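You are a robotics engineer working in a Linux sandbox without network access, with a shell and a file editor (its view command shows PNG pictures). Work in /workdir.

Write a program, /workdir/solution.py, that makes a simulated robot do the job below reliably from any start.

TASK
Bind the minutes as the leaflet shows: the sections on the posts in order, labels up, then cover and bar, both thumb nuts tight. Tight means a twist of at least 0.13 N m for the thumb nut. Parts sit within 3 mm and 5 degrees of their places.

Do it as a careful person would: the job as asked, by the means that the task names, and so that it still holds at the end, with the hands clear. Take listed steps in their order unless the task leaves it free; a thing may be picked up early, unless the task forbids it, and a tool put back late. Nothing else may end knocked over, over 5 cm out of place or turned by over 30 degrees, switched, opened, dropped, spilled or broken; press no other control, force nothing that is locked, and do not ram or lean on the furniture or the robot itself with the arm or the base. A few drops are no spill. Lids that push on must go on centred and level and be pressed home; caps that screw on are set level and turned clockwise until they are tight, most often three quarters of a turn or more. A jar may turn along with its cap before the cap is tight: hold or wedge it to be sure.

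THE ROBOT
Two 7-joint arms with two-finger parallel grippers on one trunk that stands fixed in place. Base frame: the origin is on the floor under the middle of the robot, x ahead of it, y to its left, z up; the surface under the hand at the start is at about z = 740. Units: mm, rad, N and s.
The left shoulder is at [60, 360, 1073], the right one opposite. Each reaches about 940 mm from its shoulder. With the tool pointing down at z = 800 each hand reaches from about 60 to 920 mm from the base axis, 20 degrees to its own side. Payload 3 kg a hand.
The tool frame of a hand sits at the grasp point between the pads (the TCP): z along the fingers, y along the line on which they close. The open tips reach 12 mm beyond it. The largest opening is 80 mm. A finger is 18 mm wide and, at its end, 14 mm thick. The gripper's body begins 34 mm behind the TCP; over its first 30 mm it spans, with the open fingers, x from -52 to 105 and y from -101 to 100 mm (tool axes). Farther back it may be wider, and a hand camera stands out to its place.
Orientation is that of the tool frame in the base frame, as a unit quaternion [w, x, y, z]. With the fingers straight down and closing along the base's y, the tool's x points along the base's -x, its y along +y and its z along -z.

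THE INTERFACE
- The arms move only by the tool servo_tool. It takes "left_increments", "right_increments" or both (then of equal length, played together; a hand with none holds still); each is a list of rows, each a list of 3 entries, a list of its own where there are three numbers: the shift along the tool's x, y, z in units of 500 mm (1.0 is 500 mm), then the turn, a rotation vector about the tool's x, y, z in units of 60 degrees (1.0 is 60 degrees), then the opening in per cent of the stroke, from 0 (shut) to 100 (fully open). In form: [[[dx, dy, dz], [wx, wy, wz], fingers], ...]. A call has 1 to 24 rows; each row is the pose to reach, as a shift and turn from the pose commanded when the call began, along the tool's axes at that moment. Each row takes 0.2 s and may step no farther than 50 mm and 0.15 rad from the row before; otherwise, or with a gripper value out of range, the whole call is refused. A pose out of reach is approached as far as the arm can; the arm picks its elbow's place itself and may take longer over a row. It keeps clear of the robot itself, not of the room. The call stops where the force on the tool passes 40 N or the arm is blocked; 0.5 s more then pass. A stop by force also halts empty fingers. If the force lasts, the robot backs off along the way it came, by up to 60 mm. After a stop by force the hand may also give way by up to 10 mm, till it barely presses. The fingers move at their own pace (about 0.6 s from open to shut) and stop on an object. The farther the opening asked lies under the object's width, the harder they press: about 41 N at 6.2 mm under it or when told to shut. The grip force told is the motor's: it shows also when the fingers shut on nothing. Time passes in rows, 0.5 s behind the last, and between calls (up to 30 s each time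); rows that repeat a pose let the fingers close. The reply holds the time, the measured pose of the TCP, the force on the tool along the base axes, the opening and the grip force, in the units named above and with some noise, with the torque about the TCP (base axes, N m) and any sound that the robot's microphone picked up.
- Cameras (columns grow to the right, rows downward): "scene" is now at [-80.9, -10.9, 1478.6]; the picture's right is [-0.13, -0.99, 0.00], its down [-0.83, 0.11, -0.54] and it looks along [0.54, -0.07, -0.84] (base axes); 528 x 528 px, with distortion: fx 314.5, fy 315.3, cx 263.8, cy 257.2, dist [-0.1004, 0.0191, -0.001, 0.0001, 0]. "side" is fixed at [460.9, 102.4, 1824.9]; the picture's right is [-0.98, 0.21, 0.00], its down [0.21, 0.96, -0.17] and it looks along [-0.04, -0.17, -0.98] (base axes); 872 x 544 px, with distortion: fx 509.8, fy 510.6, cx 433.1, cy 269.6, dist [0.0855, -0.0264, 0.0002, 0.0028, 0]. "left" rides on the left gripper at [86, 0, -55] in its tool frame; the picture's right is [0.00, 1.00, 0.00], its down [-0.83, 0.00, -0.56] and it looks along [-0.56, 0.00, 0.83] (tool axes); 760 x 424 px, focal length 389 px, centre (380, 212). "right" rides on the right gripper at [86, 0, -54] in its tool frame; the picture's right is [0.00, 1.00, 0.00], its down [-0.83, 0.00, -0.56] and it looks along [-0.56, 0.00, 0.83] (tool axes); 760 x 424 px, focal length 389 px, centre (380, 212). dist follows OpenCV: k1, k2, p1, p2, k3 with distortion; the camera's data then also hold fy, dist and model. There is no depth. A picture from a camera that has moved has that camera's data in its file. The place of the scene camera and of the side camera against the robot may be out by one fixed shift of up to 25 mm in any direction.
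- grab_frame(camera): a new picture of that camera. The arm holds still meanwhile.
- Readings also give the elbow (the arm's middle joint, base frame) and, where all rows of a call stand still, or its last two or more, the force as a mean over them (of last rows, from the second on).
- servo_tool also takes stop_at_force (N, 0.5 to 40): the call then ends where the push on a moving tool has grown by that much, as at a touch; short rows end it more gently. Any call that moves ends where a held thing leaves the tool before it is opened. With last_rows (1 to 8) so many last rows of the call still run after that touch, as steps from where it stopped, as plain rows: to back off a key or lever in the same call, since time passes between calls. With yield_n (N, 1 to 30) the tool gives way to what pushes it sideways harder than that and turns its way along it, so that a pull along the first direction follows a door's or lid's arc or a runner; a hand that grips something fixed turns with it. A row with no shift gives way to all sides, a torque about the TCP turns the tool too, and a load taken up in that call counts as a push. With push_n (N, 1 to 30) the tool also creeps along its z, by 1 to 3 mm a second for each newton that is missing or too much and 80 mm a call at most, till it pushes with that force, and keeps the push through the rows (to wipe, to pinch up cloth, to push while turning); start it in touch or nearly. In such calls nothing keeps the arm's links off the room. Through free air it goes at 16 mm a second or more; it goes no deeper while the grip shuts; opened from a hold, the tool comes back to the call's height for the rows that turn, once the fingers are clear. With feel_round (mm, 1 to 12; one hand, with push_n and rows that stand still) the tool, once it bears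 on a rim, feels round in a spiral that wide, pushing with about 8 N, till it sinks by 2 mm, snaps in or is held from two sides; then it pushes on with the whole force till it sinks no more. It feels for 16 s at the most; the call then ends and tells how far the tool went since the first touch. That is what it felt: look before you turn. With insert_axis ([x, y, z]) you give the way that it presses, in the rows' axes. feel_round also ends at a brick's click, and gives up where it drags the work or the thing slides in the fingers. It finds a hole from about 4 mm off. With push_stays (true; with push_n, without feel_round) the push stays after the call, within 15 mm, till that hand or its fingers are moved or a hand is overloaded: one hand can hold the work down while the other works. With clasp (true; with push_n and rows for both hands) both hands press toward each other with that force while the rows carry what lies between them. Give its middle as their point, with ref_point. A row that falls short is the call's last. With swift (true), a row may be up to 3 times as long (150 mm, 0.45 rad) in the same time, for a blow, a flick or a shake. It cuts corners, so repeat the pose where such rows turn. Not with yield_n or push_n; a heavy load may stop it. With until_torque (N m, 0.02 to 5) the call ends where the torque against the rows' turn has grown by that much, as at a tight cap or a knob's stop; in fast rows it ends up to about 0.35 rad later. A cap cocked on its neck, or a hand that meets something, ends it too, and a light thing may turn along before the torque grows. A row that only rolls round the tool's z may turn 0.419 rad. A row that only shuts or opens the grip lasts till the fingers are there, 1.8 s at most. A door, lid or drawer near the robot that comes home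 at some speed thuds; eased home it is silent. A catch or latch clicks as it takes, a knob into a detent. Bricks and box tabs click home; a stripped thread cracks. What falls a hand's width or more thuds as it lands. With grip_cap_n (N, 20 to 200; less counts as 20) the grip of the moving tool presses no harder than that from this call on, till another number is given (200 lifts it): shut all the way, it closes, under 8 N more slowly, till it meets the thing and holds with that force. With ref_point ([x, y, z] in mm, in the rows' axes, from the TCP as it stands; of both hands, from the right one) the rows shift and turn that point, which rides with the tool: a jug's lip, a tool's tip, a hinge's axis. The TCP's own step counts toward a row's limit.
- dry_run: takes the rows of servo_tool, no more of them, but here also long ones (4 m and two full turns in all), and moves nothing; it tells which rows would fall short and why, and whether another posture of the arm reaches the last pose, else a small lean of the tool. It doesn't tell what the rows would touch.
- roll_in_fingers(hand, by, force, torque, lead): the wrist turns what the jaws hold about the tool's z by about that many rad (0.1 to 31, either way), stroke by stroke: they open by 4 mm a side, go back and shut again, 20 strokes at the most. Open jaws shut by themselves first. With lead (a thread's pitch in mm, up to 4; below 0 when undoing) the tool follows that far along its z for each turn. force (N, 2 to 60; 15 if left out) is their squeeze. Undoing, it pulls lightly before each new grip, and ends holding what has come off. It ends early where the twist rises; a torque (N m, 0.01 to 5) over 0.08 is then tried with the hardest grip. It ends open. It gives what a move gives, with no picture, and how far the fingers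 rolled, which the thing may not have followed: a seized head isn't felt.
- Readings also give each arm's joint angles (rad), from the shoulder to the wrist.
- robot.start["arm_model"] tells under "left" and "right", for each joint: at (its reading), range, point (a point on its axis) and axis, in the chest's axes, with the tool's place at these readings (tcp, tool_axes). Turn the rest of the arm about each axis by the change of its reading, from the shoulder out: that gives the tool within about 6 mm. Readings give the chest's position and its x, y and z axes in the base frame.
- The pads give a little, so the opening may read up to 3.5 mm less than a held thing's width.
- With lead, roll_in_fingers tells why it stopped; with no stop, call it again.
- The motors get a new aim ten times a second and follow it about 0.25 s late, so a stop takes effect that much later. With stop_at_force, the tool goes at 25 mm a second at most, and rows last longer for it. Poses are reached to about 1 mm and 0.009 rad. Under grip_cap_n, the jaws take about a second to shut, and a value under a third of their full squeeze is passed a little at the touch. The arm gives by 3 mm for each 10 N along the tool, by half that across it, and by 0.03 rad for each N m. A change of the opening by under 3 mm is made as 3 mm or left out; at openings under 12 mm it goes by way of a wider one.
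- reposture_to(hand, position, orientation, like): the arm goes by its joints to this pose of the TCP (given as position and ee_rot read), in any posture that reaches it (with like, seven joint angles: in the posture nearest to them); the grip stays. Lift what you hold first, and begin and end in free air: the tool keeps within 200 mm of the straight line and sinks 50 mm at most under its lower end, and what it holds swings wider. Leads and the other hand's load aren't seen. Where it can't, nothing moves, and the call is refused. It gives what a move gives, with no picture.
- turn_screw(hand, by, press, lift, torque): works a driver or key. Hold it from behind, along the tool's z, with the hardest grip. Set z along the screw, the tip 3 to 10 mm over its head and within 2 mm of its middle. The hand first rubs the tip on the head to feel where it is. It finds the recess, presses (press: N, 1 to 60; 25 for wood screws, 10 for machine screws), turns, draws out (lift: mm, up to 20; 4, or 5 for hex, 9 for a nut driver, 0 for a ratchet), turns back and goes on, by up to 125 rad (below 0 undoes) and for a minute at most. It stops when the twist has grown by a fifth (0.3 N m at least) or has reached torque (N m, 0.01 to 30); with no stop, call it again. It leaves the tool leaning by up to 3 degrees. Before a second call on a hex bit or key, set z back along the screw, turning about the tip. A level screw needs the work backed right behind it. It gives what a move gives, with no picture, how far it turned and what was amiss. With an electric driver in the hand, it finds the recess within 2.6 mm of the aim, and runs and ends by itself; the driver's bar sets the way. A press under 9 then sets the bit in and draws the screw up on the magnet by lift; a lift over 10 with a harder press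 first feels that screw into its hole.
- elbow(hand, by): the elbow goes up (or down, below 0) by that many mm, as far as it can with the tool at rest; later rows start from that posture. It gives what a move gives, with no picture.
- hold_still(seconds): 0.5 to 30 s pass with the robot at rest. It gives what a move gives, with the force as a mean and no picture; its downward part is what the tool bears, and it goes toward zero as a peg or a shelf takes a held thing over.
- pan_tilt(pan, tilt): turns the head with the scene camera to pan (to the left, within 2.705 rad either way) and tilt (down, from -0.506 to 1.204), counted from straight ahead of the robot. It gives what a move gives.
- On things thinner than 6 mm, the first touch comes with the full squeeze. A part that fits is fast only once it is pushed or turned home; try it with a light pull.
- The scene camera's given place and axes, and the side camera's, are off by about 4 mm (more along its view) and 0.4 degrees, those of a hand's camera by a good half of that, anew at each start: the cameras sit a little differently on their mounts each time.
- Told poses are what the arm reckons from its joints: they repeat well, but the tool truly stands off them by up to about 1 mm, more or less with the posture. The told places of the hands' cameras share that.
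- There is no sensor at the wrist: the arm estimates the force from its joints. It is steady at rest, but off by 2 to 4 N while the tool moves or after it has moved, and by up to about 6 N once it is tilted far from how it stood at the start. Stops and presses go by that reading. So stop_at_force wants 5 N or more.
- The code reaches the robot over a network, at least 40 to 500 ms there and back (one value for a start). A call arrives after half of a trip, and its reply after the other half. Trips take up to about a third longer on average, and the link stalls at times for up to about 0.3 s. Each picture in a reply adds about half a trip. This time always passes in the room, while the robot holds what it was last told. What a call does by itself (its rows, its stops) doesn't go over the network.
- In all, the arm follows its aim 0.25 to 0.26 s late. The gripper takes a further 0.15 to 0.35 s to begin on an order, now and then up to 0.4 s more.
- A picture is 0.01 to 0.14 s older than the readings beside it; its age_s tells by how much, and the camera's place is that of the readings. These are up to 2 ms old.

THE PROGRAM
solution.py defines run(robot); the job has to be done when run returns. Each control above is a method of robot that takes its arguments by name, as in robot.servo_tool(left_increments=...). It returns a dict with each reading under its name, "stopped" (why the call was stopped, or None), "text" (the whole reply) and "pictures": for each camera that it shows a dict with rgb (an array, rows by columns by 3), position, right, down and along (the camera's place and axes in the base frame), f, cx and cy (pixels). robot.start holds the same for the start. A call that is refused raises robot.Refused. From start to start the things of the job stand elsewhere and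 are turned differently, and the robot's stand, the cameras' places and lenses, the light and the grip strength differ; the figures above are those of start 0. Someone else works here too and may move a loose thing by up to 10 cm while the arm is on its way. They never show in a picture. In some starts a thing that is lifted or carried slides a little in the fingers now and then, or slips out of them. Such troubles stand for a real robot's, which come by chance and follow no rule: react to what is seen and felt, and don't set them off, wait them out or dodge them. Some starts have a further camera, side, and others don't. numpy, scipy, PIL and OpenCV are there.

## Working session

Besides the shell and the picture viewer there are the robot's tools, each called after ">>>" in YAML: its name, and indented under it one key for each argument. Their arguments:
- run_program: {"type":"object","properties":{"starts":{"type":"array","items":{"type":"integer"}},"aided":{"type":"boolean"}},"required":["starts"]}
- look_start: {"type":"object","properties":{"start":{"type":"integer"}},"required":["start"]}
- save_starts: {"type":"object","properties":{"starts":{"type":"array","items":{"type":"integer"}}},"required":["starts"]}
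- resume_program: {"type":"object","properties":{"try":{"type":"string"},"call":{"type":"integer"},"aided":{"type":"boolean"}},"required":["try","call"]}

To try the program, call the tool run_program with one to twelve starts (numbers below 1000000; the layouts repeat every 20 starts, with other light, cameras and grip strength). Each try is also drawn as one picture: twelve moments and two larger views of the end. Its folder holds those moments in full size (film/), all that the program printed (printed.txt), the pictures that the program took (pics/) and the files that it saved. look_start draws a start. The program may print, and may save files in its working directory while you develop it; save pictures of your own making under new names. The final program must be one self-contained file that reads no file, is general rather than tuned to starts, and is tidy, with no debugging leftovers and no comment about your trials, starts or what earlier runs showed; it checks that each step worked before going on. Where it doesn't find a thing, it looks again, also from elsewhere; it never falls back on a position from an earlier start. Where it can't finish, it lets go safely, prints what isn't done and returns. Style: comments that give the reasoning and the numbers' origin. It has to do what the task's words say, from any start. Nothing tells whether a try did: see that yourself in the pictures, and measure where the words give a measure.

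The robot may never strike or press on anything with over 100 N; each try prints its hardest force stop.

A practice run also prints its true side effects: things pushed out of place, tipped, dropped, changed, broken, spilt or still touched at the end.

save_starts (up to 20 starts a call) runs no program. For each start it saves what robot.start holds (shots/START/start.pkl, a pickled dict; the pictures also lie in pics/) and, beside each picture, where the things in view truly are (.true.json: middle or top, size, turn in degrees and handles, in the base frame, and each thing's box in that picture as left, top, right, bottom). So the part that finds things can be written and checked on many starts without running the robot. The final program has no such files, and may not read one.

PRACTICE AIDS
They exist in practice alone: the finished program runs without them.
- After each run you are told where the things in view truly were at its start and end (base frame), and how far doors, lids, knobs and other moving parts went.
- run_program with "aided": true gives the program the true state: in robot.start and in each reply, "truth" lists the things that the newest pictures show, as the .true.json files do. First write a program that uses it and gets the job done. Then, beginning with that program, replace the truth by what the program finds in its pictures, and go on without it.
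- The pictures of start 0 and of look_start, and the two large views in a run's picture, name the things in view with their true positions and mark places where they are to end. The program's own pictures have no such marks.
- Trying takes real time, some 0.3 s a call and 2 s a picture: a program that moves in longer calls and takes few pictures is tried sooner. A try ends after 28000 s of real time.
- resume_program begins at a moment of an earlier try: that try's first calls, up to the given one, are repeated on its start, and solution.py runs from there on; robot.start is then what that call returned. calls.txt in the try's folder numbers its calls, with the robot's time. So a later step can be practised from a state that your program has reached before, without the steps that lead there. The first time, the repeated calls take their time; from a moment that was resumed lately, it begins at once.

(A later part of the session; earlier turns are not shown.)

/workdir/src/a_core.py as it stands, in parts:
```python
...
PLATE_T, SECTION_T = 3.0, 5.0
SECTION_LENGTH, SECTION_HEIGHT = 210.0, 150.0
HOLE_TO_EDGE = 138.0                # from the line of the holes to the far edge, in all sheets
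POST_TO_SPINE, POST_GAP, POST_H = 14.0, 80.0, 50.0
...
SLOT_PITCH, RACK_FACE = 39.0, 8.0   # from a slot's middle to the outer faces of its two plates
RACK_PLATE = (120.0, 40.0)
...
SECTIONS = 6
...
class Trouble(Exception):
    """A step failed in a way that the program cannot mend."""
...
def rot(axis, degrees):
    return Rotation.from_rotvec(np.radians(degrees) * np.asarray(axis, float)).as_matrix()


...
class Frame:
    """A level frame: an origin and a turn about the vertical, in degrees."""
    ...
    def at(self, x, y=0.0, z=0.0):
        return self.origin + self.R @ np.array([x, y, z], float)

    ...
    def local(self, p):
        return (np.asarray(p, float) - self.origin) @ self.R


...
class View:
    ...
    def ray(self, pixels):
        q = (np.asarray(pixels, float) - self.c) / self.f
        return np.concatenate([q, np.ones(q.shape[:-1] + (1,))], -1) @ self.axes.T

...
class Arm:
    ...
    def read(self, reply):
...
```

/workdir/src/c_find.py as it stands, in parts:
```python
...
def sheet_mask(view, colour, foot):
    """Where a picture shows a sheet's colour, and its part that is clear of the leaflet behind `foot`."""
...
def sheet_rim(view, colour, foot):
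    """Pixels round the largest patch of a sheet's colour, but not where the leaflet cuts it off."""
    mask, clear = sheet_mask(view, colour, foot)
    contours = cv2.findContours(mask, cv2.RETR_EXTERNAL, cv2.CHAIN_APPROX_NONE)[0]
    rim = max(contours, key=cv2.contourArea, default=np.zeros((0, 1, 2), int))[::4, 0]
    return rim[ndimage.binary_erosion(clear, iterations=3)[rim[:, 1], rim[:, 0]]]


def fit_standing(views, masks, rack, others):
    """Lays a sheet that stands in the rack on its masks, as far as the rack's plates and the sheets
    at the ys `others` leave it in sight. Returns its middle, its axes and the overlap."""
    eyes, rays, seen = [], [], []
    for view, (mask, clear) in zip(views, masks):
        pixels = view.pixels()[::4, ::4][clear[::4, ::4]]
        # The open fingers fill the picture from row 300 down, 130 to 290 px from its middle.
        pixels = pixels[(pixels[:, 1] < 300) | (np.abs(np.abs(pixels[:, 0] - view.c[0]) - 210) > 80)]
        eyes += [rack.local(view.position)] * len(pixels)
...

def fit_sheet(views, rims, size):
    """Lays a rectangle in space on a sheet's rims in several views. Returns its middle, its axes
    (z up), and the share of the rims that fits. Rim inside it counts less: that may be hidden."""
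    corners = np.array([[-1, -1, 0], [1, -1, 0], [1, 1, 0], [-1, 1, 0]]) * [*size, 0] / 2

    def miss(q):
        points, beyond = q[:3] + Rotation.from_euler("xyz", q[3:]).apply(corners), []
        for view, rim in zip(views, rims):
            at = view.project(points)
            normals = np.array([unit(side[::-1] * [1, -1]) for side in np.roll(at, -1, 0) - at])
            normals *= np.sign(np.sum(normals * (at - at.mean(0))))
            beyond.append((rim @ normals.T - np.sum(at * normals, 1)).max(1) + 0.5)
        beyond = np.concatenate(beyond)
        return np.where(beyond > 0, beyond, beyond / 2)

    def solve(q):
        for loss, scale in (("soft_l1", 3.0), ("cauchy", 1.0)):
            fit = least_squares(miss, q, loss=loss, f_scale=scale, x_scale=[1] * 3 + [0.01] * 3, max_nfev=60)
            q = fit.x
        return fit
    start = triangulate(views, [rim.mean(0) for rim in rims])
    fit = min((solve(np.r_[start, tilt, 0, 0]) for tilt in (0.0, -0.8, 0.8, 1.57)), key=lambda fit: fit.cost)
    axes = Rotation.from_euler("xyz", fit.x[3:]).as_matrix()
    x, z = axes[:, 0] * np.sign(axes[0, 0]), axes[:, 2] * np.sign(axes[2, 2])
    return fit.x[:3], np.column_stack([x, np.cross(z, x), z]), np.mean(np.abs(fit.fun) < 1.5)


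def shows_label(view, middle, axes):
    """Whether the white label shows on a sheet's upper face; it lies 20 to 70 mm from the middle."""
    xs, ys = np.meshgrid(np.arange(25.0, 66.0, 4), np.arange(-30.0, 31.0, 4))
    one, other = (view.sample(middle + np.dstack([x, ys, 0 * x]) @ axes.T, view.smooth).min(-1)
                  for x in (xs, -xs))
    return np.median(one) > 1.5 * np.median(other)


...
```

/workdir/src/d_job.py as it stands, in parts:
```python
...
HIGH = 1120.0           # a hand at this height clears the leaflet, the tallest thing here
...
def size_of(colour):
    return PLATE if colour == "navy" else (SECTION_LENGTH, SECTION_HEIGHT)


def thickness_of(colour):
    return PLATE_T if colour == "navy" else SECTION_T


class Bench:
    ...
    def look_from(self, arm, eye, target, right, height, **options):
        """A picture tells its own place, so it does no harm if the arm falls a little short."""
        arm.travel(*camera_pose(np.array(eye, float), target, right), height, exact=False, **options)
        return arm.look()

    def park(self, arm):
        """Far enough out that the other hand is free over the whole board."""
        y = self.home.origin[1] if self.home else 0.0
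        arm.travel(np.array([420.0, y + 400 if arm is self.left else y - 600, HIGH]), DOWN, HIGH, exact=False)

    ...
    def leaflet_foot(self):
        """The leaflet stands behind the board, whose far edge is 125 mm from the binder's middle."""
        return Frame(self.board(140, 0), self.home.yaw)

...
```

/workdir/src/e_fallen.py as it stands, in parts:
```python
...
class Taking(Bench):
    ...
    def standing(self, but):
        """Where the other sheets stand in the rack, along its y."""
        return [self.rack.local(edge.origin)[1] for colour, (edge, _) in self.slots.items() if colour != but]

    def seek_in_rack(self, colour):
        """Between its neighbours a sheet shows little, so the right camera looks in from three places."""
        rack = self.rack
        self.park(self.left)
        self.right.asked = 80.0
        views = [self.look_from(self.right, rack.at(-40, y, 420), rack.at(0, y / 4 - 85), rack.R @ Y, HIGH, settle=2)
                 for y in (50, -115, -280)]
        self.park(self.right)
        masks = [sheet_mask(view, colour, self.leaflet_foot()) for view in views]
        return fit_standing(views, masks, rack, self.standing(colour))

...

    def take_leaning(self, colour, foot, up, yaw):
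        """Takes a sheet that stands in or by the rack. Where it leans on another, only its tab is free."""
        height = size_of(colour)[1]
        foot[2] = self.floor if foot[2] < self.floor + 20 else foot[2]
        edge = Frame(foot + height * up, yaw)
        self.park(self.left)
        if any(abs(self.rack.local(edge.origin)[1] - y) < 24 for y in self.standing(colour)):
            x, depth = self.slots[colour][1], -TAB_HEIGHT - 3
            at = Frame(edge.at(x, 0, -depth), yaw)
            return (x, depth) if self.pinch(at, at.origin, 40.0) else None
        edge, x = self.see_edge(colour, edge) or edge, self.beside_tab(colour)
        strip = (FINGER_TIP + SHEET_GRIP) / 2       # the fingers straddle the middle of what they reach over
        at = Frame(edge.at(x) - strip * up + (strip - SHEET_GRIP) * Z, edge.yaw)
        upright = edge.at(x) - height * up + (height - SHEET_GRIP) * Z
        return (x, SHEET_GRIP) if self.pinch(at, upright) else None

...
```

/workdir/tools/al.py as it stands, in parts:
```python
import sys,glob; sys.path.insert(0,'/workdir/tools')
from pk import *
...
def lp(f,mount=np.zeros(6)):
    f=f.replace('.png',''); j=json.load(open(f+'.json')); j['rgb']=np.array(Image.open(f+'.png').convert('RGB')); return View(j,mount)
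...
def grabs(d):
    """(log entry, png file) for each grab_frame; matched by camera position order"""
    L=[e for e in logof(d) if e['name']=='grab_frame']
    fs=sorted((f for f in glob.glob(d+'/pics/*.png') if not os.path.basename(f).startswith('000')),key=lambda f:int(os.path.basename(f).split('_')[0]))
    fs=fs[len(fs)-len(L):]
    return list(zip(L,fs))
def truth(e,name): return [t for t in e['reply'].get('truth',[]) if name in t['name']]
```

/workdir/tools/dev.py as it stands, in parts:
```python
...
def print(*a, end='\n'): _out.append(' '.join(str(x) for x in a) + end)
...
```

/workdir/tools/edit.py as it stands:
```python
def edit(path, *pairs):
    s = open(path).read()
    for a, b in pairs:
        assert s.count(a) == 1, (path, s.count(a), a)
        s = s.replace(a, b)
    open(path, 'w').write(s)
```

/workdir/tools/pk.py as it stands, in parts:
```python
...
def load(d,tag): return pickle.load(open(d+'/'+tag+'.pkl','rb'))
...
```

```bash
cd /workdir && python - <<'E'
import sys; sys.path.insert(0,'/workdir/tools')
from edit import edit
s=open('/workdir/src/c_find.py').read()
a=s.index('def fit_standing('); b=s.index('def fit_sheet(')
new='''class Silhouettes:
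    """A loose sheet's masks in several views, as rays. The rack's plates and the sheets that stand
    at the ys `others` hide part of it."""

    def __init__(self, views, masks, rack, others):
        eyes, rays, seen = [], [], []
        for view, (mask, clear) in zip(views, masks):
            pixels = view.pixels()[::5, ::5][clear[::5, ::5]]
            # The open fingers fill the picture from row 300 down, 130 to 290 px from its middle.
            pixels = pixels[(pixels[:, 1] < 300) | (np.abs(np.abs(pixels[:, 0] - view.c[0]) - 210) > 80)]
            eyes += [view.position] * len(pixels)
            rays.append(view.ray(pixels))
            seen.append(mask[pixels[:, 1], pixels[:, 0]] > 0)
        self.rack, self.eyes, self.rays, self.seen = rack, np.array(eyes), np.vstack(rays), np.concatenate(seen)
        self.plates = [side - k * SLOT_PITCH for k in range(SECTIONS + 1) for side in (-RACK_FACE, RACK_FACE)]
        walls = [(y, RACK_PLATE) for y in self.plates]
        walls += [(y + side * SECTION_T / 2, SECTION) for y in others for side in (-1, 1)]
        self.free = np.min([self.depth(rack.at(0, y, size[1] / 2), rack.R @ rot(X, 90), size)
                            for y, size in walls], 0)

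    def depth(self, middle, axes, size):
        """How far along each ray it meets a rectangle; endless if it misses."""
        start, way = (self.eyes - middle) @ axes, self.rays @ axes
        t = -start[:, 2] / np.where(way[:, 2] == 0, 1e-9, way[:, 2])
        x, y = (np.abs(start[:, k] + t * way[:, k]) for k in (0, 1))
        return np.where((t > 0) & (x < size[0] / 2) & (y < size[1] / 2), t, np.inf)

    def overlap(self, middle, axes):
        drawn = self.depth(middle, axes, SECTION) < self.free
        return np.sum(drawn & self.seen) / max(np.sum(drawn | self.seen), 300)

    def fit_standing(self):
        """The middle and the axes of the best sheet that stands in a slot, between two or on a plate."""
        def pose(x, top, z, lean, yaw):
            axes = self.rack.R @ rot(Z, yaw) @ rot(X, 90 - np.clip(lean, -40, 40))
            return self.rack.at(x, top, z) - SECTION_HEIGHT / 2 * axes[:, 1], axes

        def miss(q):
            return -self.overlap(*pose(*q))
        feet = [(y, 0) for y in SLOT_PITCH / 2 * np.arange(-2 * SECTIONS - 1, 2)]
        feet += [(y, RACK_PLATE[1]) for y in self.plates]
        starts = [np.r_[[0, y, z] + SECTION_HEIGHT * rot(X, -lean) @ Z, lean, 0]
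                  for (y, z), lean in product(feet, range(-35, 36, 5))]
        simplex = np.vstack([np.zeros(5), np.diag([25, 6, 6, 5, 3])])
        fits = [minimize(miss, q, method="Nelder-Mead", options=dict(initial_simplex=q + simplex, xatol=0.5))
                for q in sorted(starts, key=miss)[:4]]
        return pose(*min(fits, key=lambda fit: fit.fun).x)


'''
s=s[:a]+new+s[b:]
open('/workdir/src/c_find.py','w').write(s)
edit('/workdir/src/a_core.py',
("SECTION_LENGTH, SECTION_HEIGHT = 210.0, 150.0\n","SECTION = SECTION_LENGTH, SECTION_HEIGHT = 210.0, 150.0\n"))
edit('/workdir/src/d_job.py',
("else (SECTION_LENGTH, SECTION_HEIGHT)","else SECTION"))
s=open('/workdir/src/e_fallen.py').read()
a=s.index('    def seek_in_rack('); b=s.index('    def take_leaning(')
new='''    def survey_rack(self):
        """Between its neighbours a sheet shows little, so the right camera looks in from three places."""
        rack = self.rack
        self.park(self.left)
        self.right.asked = 80.0
        views = [self.look_from(self.right, rack.at(-40, y, 420), rack.at(0, y / 4 - 85), rack.R @ Y, HIGH)
                 for y in (50, -115, -280)]
        self.park(self.right)
        return views

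    def find_sheet(self, colour):
        """The middle of a loose sheet's upper face, its axes, and whether its label shows. The rim in
        the left camera's views gives any pose to about a mm, unless the rack hides much of it."""
        rack, foot, views, seen, poses = self.rack, self.leaflet_foot(), self.survey_rack(), [], []
        self.left.asked = 80.0
        for eye, y, right in (((0, 300, 260), 80, X), ((-60, 200, 430), 90, Y), ((-60, 20, 430), -40, Y),
                              ((0, 110, 330), -170, X), ((-60, -50, 450), -170, Y)):
            views.append(self.look_from(self.left, rack.at(*eye), rack.at(0, y), rack.R @ right,
                                        self.floor + 260, settle=2))
            rim = sheet_rim(views[-1], colour, foot)
            seen += [(views[-1], rim)] * (len(rim) > 50)
            if len(views) >= 6 and len(seen) >= 2:
                middle, axes, share = fit_sheet(*zip(*seen), size_of(colour))
                print("sheet", len(seen), rack.local(middle), axes[:, 0], axes[:, 2], round(share, 2))  # DBG
                if middle[2] - abs(axes[2, 1]) * SECTION_HEIGHT / 2 > self.floor - 15:
                    poses = [(middle, axes, np.mean([shows_label(view, middle, axes) for view, _ in seen]) > 0.3)]
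                    if share > 0.7:
                        break
        shapes = Silhouettes(views, [sheet_mask(view, colour, foot) for view in views], rack, self.standing(colour))
        poses.append((*shapes.fit_standing(), True))
        overlaps = [shapes.overlap(middle, axes) for middle, axes, _ in poses]
        print("in rack", rack.local(poses[-1][0]), poses[-1][1][:, 1], np.round(overlaps, 2))  # DBG
        if max(overlaps) < 0.3:
            raise Trouble(f"the {colour} sheet is not in sight")
        return poses[np.argmax(overlaps)]

'''
s=s[:a]+new+s[b:]
open('/workdir/src/e_fallen.py','w').write(s)
E
cd tools && cat > t36.py <<'E'
# re-evaluates find_sheet offline on recorded aided runs
from al import *
import time,builtins
_p=builtins.print
for d in sorted(sum((glob.glob('/workdir/runs/'+a+'*') for a in sys.argv[1:]),[])):
    if not os.path.exists(f'{d}/log.pkl'): continue
    sts=sorted(glob.glob(f'{d}/drop_*.pkl'))
    if not sts: continue
    G=grabs(d); groups=[]; last=-9
    for i,(e,f) in enumerate(G):
        if 'seek_in_rack' in e['where'] or 'find_sheet' in e['where'] or 'survey_rack' in e['where']:
            if i!=last+1 or (f.endswith('right.png') and G[last][1].endswith('left.png')): groups.append([])
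            groups[-1].append((e,f)); last=i
    for g in groups[:int(os.environ.get('N',3))]:
        num=[(int(re.findall(r'drop_(\d+)',s)[0]),s) for s in sts if re.findall(r'drop_(\d+)',s)]
        s=max([x for x in num if x[0]<=g[0][0]['n']],default=min(num))[1]
        st=pickle.load(open(s,'rb')); col=st.get('colour') or [c for c in ('orange','purple','blue','green','yellow','red','navy') if c in st['slots']][0]
        rack=Frame(*st['rack'][1:]); home=Frame(*st['home'][1:]); foot=Frame(home.at(140,0,-50),home.yaw)
        others=[rack.local(v[0][1])[1] for c,v in st['slots'].items() if c!=col]
        views=[lp(f,st['arms'][0][3] if f.endswith('left.png') else np.zeros(6)) for e,f in g]
        t0=time.time(); S=Silhouettes(views,[sheet_mask(v,col,foot) for v in views],rack,others); m,A=S.fit_standing(); dt=time.time()-t0
        seen=[(v,r) for v,r in ((v,sheet_rim(v,col,foot)) for v,(e,f) in zip(views,g) if f.endswith('left.png')) if len(r)>50]
        free=''
        if len(seen)>=2:
            m2,A2,sh=fit_sheet(*zip(*seen),size_of(col)); free=f'free {rack.local(m2).round()} sh{sh:.2f} o{S.overlap(m2,A2):.2f}'
        t=truth(g[0][0],col if col!='navy' else 'cover')
        _p(d[-3:],g[0][0]['n'],col[:3],len(views),rack.local(m).round(),np.degrees(np.arcsin(A[1,1])).round(),'o%.2f'%S.overlap(m,A),free,'T',*[(rack.local(x['centre']).round(),x.get('tilt')) for x in t],'%.0fs'%dt)
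E
sed -i 's/^import time,builtins/import time,builtins,re/' t36.py; N=2 python t36.py 077 076_start401 076_start404; N=7 python t36.py 076_start409
```

```text
401 55 ora 5 [ -1. -72.  74.] 0.0 o0.63 free [  2. -54.  75.] sh0.41 o0.50 T 1s
401 75 ora 5 [ -0. -73.  73.] 1.0 o0.64 free [  2. -54.  75.] sh0.41 o0.51 T 1s
404 135 gre 5 [ -16. -121.   73.] 4.0 o0.75 free [ -16. -116.   73.] sh0.54 o0.75 T 1s
401 56 ora 3 [  3. 125. -27.] 39.0 o0.80  T (array([  5., 129.,   5.]), 178) 1s
401 71 ora 3 [  3. 100. -41.] 40.0 o0.74  T (array([ 4., 94.,  5.]), 178) 1s
406 55 ora 3 [ 12. -79.  70.] -0.0 o0.76  T (array([ 12., -77.,  81.]), 90) 1s
406 103 pur 3 [ -1. 129.   2.] 39.0 o0.79  T (array([  0., 145.,  11.]), 175) 1s
409 56 ora 8 [  1. -44. 106.] 0.0 o0.78 free [ -6. -99. 107.] sh0.44 o0.38 T (array([  1., -42., 121.]), 90) 1s
409 88 ora 3 [-49. 209.  12.] 30.0 o0.78  T (array([-40., 228.,   7.]), 180) 1s
410 56 ora 3 [  0. 144. -18.] 40.0 o0.83  T (array([  3., 149.,   6.]), 178) 1s
410 71 ora 3 [  2. 187. -25.] 39.0 o0.84  T (array([  7., 182.,   6.]), 180) 1s
412 67 ora 3 [  1. 185. -31.] 40.0 o0.85  T (array([  7., 173.,   6.]), 180) 1s
412 82 ora 3 [ -0. 110. -35.] 40.0 o0.77  T (array([ 6., 96.,  5.]), 178) 1s
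415 44 ora 3 [ 17. 137. 120.] 17.0 o0.65  T (array([ 12., 230.,   6.]), 180) 1s
415 70 ora 3 [ 11. 221. -22.] 39.0 o0.86  T (array([ 16., 230.,   6.]), 180) 1s
409 73 ora 3 [   0. -297.   61.] -35.0 o0.00 free [ 17. 207.   8.] sh0.90 o0.98 T 0s
409 88 ora 3 [ 16. 155.  -5.] -40.0 o0.71 free [ 16. 149.   9.] sh0.88 o0.96 T 1s
409 104 ora 3 [16. 93. 57.] 39.0 o0.41 free [17. 89. 10.] sh0.91 o0.97 T 1s
409 208 gre 3 [-194.  -31.  149.] 8.0 o0.21 free [-135.  -78.  104.] sh0.80 o0.27 T 1s
409 225 gre 5 [-41. -50.  57.] 3.0 o0.74 free [-128.  -52.   75.] sh0.51 o0.40 T 1s
409 250 gre 5 [ -14. -109.   66.] 25.0 o0.66 free [-16. -25. 183.] sh0.53 o0.18 T 1s
```

```bash
cd /workdir && ls && cat mk.sh && wc -l src/*.py && ls tools
```

```text
__pycache__
mk.sh
pics
runs
shots
solution.py
src
src_bak_a
start0
tmp
tools
#!/bin/sh
# usage: mk.sh [experiment]; without one, the final program
cd /workdir
if [ -n "$1" ]; then cat src/[a-y]_*.py tools/dev.py tools/$1.py > solution.py; else cat src/[a-z]_*.py | grep -v '# DBG$' > solution.py; fi
python -m py_compile solution.py
  281 src/a_core.py
   54 src/b_see.py
  379 src/c_find.py
  299 src/d_job.py
  243 src/e_fallen.py
  162 src/f_sheets.py
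  340 src/g_nuts.py
   15 src/z_run.py
 1773 total
al.py
crop.py
dev.py
e1.py
e2.py
e3.py
e4.py
e5.py
edit.py
eh.py
lg.py
lib0.py
mont.py
pk.py
summ.py
t1.py
t10.py
t11.py
t12.py
t13.py
t14.py
t15.py
t16.py
t17.py
t18.py
t19.py
t2.py
t20.py
t21.py
t22.py
t23.py
t24.py
t25.py
t3.py
t30.py
t31.py
t32.py
t33.py
t34.py
t35.py
t36.py
t4.py
t5.py
t6.py
t7.py
t8.py
t9.py
t_tab.py
x1.py
x10.py
x11.py
x12.py
x13.py
x14.py
x15.py
x16.py
x17.py
x18.py
x19.py
x2.py
x3.py
x4.py
x5.py
x6.py
x7.py
x8.py
x9.py
```

```bash
cd /workdir && cat src/a_core.py src/b_see.py
```

```text
"""Binds the minutes: six sections in the leaflet's order, the cover, the bar and two thumb nuts.

The holes are only 0.6 mm wider than the posts, so every fit is guided by the left hand's camera,
which is first calibrated on the posts' tips. The right hand takes each sheet from the rack by its
top edge, hooks it on the tips at a slant and lets it down. The left hand lays the bar and screws
on the nuts. Each step is checked, and what slips out of a hand is sought and taken anew.

Lengths are in mm and angles in degrees, unless a comment says otherwise. Scores run from 0 to 1;
their limits lie between what the sought thing gives in a picture and what its background gives.
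"""
from contextlib import suppress
from itertools import combinations, product

import cv2
import numpy as np
from scipy import ndimage
from scipy.optimize import least_squares, linear_sum_assignment, minimize
from scipy.spatial.transform import Rotation

X, Y, Z = np.eye(3)
DOWN = np.diag([-1.0, 1.0, -1.0])   # fingers down, closing along y, camera toward the robot

# Sizes of the kit in mm, as measured from pictures. Heights count from the board's top.
BOARD_T = 9.0
BOARD_Z = 740.0 + BOARD_T           # on the table; refined from the post tips
PLATE = (216.0, 152.0)              # back and cover: along the spine, across it
PLATE_T, SECTION_T = 3.0, 5.0
SECTION = SECTION_LENGTH, SECTION_HEIGHT = 210.0, 150.0
HOLE_TO_EDGE = 138.0                # from the line of the holes to the far edge, in all sheets
POST_TO_SPINE, POST_GAP, POST_H = 14.0, 80.0, 50.0
POST_R, POST_TOP_R, POST_CHAMFER = 2.5, 1.6, 1.4
HOLE_R = 2.8
BAR, BAR_T, BAR_TOP = (180.0, 20.0), 4.0, 16.0
NUT_R, NUT_H, NUT_HOLE_R = 12.0, 14.0, 2.5
KNURL_H, COLLAR_R = 10.0, 7.0       # a nut is a knurled disc on a collar; it screws on collar first
TAB_WIDTH, TAB_HEIGHT = 35.0, 11.0
SLOT_PITCH, RACK_FACE = 39.0, 8.0   # from a slot's middle to the outer faces of its two plates
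RACK_PLATE = (120.0, 40.0)
LEAFLET_NORMAL = np.array([-0.82, 0.0, 0.57])   # it leans back by 35 degrees
SECTIONS = 6
PAIR = np.array([[-POST_GAP / 2, 0, 0], [POST_GAP / 2, 0, 0]])   # two posts or holes, from their middle


class Trouble(Exception):
    """A step failed in a way that the program cannot mend."""


class Dropped(Exception):
    """What a hand held has slipped out of it."""


# ---------------------------------------------------------------- geometry

def rot(axis, degrees):
    return Rotation.from_rotvec(np.radians(degrees) * np.asarray(axis, float)).as_matrix()


def unit(v):
    return np.asarray(v, float) / np.linalg.norm(v)


def yaw_of(axes):
    return float(np.degrees(np.arctan2(axes[1, 0], axes[0, 0])))


def angle_between(R0, R1):
    return float(np.linalg.norm(Rotation.from_matrix(R0.T @ R1).as_rotvec()))


class Frame:
    """A level frame: an origin and a turn about the vertical, in degrees."""

    def __init__(self, origin, yaw=0.0):
        self.origin, self.yaw = np.array(origin, float), float(yaw)
        self.R = rot(Z, yaw)

    def at(self, x, y=0.0, z=0.0):
        return self.origin + self.R @ np.array([x, y, z], float)

    def points(self, local):
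        return self.origin + np.asarray(local, float) @ self.R.T

    def local(self, p):
        return (np.asarray(p, float) - self.origin) @ self.R


def between(a, b):
    """The frame halfway between two points, with its x toward the second."""
    return Frame((a + b) / 2, np.degrees(np.arctan2(b[1] - a[1], b[0] - a[0])))


# ---------------------------------------------------------------- pictures

def tint(rgb):
    """Log of red and of blue over green: a colour apart from its brightness."""
    rgb = np.log(np.asarray(rgb, np.float32) + 4.0)
    return rgb[..., ::2] - rgb[..., 1:2]


class View:
    """One picture with its camera. `mount` corrects the told place (3 mm, 3 rad, camera axes)."""

    def __init__(self, picture, mount=np.zeros(6)):
        self.picture = picture
        self.rgb = np.asarray(picture["rgb"], np.float32)
        self.smooth = cv2.GaussianBlur(self.rgb, (0, 0), 0.6)
        self.red, self.blue = np.moveaxis(tint(self.smooth), -1, 0)
        self.light = self.smooth.mean(-1)
        self.f = np.array([picture["f"], picture.get("fy", picture["f"])], float)
        self.c = np.array([picture["cx"], picture["cy"]], float) - 0.5   # pixel centres
        self.told_axes = np.array([picture[k] for k in ("right", "down", "along")], float).T
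        self.told_position = np.array(picture["position"], float)
        self.set_mount(mount)

    def set_mount(self, mount):
        self.position = self.told_position + self.told_axes @ mount[:3]
        self.axes = self.told_axes @ Rotation.from_rotvec(mount[3:]).as_matrix()

    def project(self, points):
        q = (np.asarray(points, float) - self.position) @ self.axes
        return q[..., :2] / np.maximum(q[..., 2:], 1e-3) * self.f + self.c

    def pixels_for(self, mm, point):
        """How many whole pixels cover this length at the point's distance."""
        return int(np.ceil(mm * self.f[0] / ((point - self.position) @ self.axes[:, 2])))

    def pixels(self):
        """Each pixel's column and row."""
        return np.dstack(np.indices(self.light.shape)[::-1])

    def ray(self, pixels):
        q = (np.asarray(pixels, float) - self.c) / self.f
        return np.concatenate([q, np.ones(q.shape[:-1] + (1,))], -1) @ self.axes.T

    def on_plane(self, pixels, point, normal=Z):
        d = self.ray(pixels)
        return self.position + d * ((point - self.position) @ normal / (d @ normal))[..., None]

    def sample(self, points, image=None):
        """Values at 3D points (an array of rows by columns); NaN outside the picture."""
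        uv = self.project(points).astype(np.float32)
        image = self.rgb if image is None else np.asarray(image, np.float32)
        return cv2.remap(image, uv[..., 0], uv[..., 1], cv2.INTER_LINEAR, borderValue=(np.nan,) * 4)


# ---------------------------------------------------------------- arms

CAMERA_AT = np.array([86.0, 0.0, -55.0])                    # in the tool frame, from the robot's data
CAMERA_AXES = rot(Y, -34.2) @ rot(Z, 90)                    # right, down, along in the tool frame


def camera_pose(eye, target, right):
    """The tool pose that puts the hand camera at `eye`, looking at `target`."""
    along = unit(np.asarray(target, float) - eye)
    right = unit(right - along * (right @ along))
    R = np.array([right, np.cross(along, right), along]).T @ CAMERA_AXES.T
    return eye - R @ CAMERA_AT, R


class Arm:
    """One arm. Rows count from the commanded pose, so that pose is tracked beside the measured one."""

    def __init__(self, robot, side):
        self.robot, self.side = robot, side
        self.mount, self.holding = np.zeros(6), False
        self.read(robot.start)
        self.sync()
        self.asked = self.opening

    def read(self, reply):
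        w, x, y, z = reply[self.side + "_ee_rot"]
        self.R_now = Rotation.from_quat([x, y, z, w]).as_matrix()
        self.p_now = np.array(reply[self.side + "_position"], float)
        self.force = np.array(reply[self.side + "_force"], float)
        self.opening = float(reply[self.side + "_opening"])
        self.reply = reply
        return reply

    def sync(self):
        self.p, self.R = self.p_now.copy(), self.R_now.copy()

    def rows(self, poses, openings):
        """In the robot's units: 500 mm, 60 degrees and per cent of the 80 mm stroke."""
        return [[(self.R.T @ (p - self.p) / 500).tolist(),
                 (Rotation.from_matrix(self.R.T @ R).as_rotvec() / (np.pi / 3)).tolist(),
                 float(np.clip(opening / 0.8, 0, 100))] for (p, R), opening in zip(poses, openings)]

    def play(self, poses, openings=None, **options):
        """Runs poses as rows; returns why it stopped, or None."""
        openings = [self.asked] * len(poses) if openings is None else list(openings)
        for i in range(0, len(poses), 24):
            part = poses[i:i + 24]
            rows = self.rows(part, openings[i:i + 24])
            self.read(self.robot.servo_tool(**{self.side + "_increments": rows}, **options))
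            self.p, self.R = np.array(part[-1][0], float), part[-1][1]
            self.asked = float(openings[i:i + 24][-1])
            if self.holding and (self.opening < 1.0 or "left the tool" in (self.reply["stopped"] or "")):
                self.holding = False
                self.sync()
                raise Dropped
            # The arm gives by 3 mm for 10 N; what is beyond that, it could not reach.
            short = (np.linalg.norm(self.p_now - self.p) > 3 + 0.3 * np.linalg.norm(self.force)
                     or angle_between(self.R_now, self.R) > 0.08)
            if self.reply["stopped"] or short:
                self.sync()
                return self.reply["stopped"] or "fell short"
        return None

    def steps(self, way, step, turn):
        poses, (p0, R0) = [], (self.p, self.R)
        for p, R in way:
            w = Rotation.from_matrix(R0.T @ R).as_rotvec()
            n = max(1, int(np.ceil(max(np.linalg.norm(p - p0) / step, np.linalg.norm(w) / turn))))
            poses += [(p0 + (p - p0) * k / n, R0 @ Rotation.from_rotvec(w * k / n).as_matrix())
                      for k in range(1, n + 1)]
            p0, R0 = p, R
        return poses

    def follow(self, way, step=40.0, turn=0.13, settle=0, **options):
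        """Straight lines through (position, orientation) pairs, in rows under the robot's limits
        of 50 mm and 0.15 rad. `settle` repeats the last row, as the arm follows 0.25 s late."""
        poses = self.steps(way, step, turn)
        return self.play(poses + poses[-1:] * settle, **options)

    def go(self, p, R=None, **options):
        return self.follow([(np.array(p, float), self.R if R is None else R)], **options)

    def travel(self, p, R, height, exact=True, **options):
        """Up to `height` if it is lower, over, and down to the pose. If `exact`, it has to get there."""
        top = max(height, p[2])
        way = [(np.r_[self.p[:2], top], self.R)] if self.p[2] < top - 1 else []
        stopped = self.follow(way + [(np.r_[p[:2], top], R), (np.array(p, float), R)], **options)
        if stopped and self.go(p, R, step=20.0, settle=2) and exact:
            raise Trouble(f"the {self.side} hand did not get to {np.round(p)}: {stopped}")

    def reaches(self, p, R):
        reply = self.robot.dry_run(**{self.side + "_increments": self.rows([(p, R)], [self.asked])})
        return "short" not in reply["text"]

    def raise_elbow(self):
        self.read(self.robot.elbow(hand=self.side, by=200))
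        self.sync()
        if self.holding and self.opening < 1.0:
            self.holding = False
            raise Dropped

    def tilt_to(self, p, R):
        """Tilts the hand in two halves, with the elbow kept high. Under a low elbow the wrist
        can bend the other way, and then the forearm hangs low enough to meet the standing sheets."""
        poses = self.steps([(p, R)], 40.0, 0.13)
        for half in (poses[:len(poses) // 2], poses[len(poses) // 2:]):
            self.raise_elbow()
            self.play(half)
        self.raise_elbow()

    def lift(self, by, **options):
        return self.go(self.p + by * Z, **options)

    def lift_to(self, z, **options):
        return self.go(np.r_[self.p[:2], z], **options)

    def fingers(self, opening, rows=2, **options):
        return self.play([(self.p, self.R)] * rows, [opening] * rows, **options)

    def grip(self, width):
        """Shuts the fingers. They hold the thing if they stop near its width; the pads give a little."""
        self.fingers(0.0, rows=4)
        self.holding = max(width - 4.0, 1.0) < self.opening < width + 2.0
        return self.holding

    def release(self, opening):
        self.holding = False
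        self.fingers(opening, rows=3)

    def open_slowly(self):
        self.holding = False
        self.play([(self.p, self.R)] * 8, np.linspace(8, 80, 8))

    def look(self):
        reply = self.robot.grab_frame(camera=self.side)
        return View(reply["pictures"][self.side], self.mount)


# ---------------------------------------------------------------- outlines

def circle(centre, radius, axes=np.eye(3), count=48):
    a = np.linspace(0, 2 * np.pi, count, endpoint=False)
    return centre + radius * (np.outer(np.cos(a), axes[:, 0]) + np.outer(np.sin(a), axes[:, 1]))


def outline(view, points, count=72):
    """Evenly spaced pixels round the silhouette of a convex body, and their outward normals."""
    hull = cv2.convexHull(view.project(points).astype(np.float32))[:, 0].astype(float)
    hull = np.vstack([hull, hull[:1]])
    run = np.r_[0, np.cumsum(np.linalg.norm(np.diff(hull, axis=0), axis=1))]
    s = np.linspace(0, run[-1], count, endpoint=False)
    pixels = np.column_stack([np.interp(s, run, hull[:, k]) for k in (0, 1)])
    along = np.roll(pixels, -1, 0) - np.roll(pixels, 1, 0)
    normals = along[:, ::-1] * [1, -1] / np.linalg.norm(along, axis=1)[:, None]
    return pixels, normals * np.sign(np.sum(normals * (pixels - pixels.mean(0))))


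def colours_at(image, pixels):
    flat = np.asarray(pixels, float).reshape(-1, 2)[:, ::-1].T
    found = [ndimage.map_coordinates(image[..., k], flat, order=1, mode="nearest") for k in range(3)]
    return np.stack(found, -1).reshape(np.shape(pixels)[:-1] + (3,))


def outline_score(image, pixels, normals, shifts):
    """How well an outline fits at each shift, from 0 to 1: a step across it, calm just outside."""
    at = pixels + np.asarray(shifts, float)[..., None, :]
    inner, outer, near, far = (colours_at(image, at + t * normals) for t in (-1.0, 1.0, 3.0, 8.0))
    step, *unrest = (np.linalg.norm(outer - other, axis=-1) for other in (inner, near, far))
    return np.mean(step / (step + 0.8 * sum(unrest) + 8.0), -1)     # 8 grey levels for the grain


def fit_outline(image, pixels, normals, reach):
    """The shift in pixels, at most `reach`, that lays an outline on the picture's edges, and its score."""
    grid = np.stack(np.mgrid[-reach:reach + 1, -reach:reach + 1], -1).reshape(-1, 2).astype(float)
    scores = outline_score(image, pixels, normals, grid)
    shift, score = grid[np.argmax(scores)], float(scores.max())
    # To a fraction of a pixel: along each normal, the edge is where the colour has gone half the
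    # way from the outside's. Blur makes things look a little larger or smaller, so the size is free.
    t, fit = np.arange(3.0, -1.6, -0.25), np.r_[shift, 0.0]
    for _ in range(3):
        across = colours_at(image, pixels[:, None] + fit[:2] + (t + fit[2])[:, None] * normals[:, None])
        change = np.linalg.norm(across - across[:, :3].mean(1, keepdims=True), axis=-1)
        change = np.maximum.accumulate(change, axis=1) + 1e-6 * np.arange(len(t))
        edge = np.array([np.interp(c[-1] / 2, c, t) for c in change])
        trust = change[:, -1] / (change[:, -1] + 12.0)

        def miss(s):
            return np.r_[trust * (normals @ s[:2] + s[2] - edge), 0.5 * (fit[2] + s[2])]
        fit = fit + least_squares(miss, np.zeros(3), loss="soft_l1", f_scale=0.3).x
    return fit[:2], score
```

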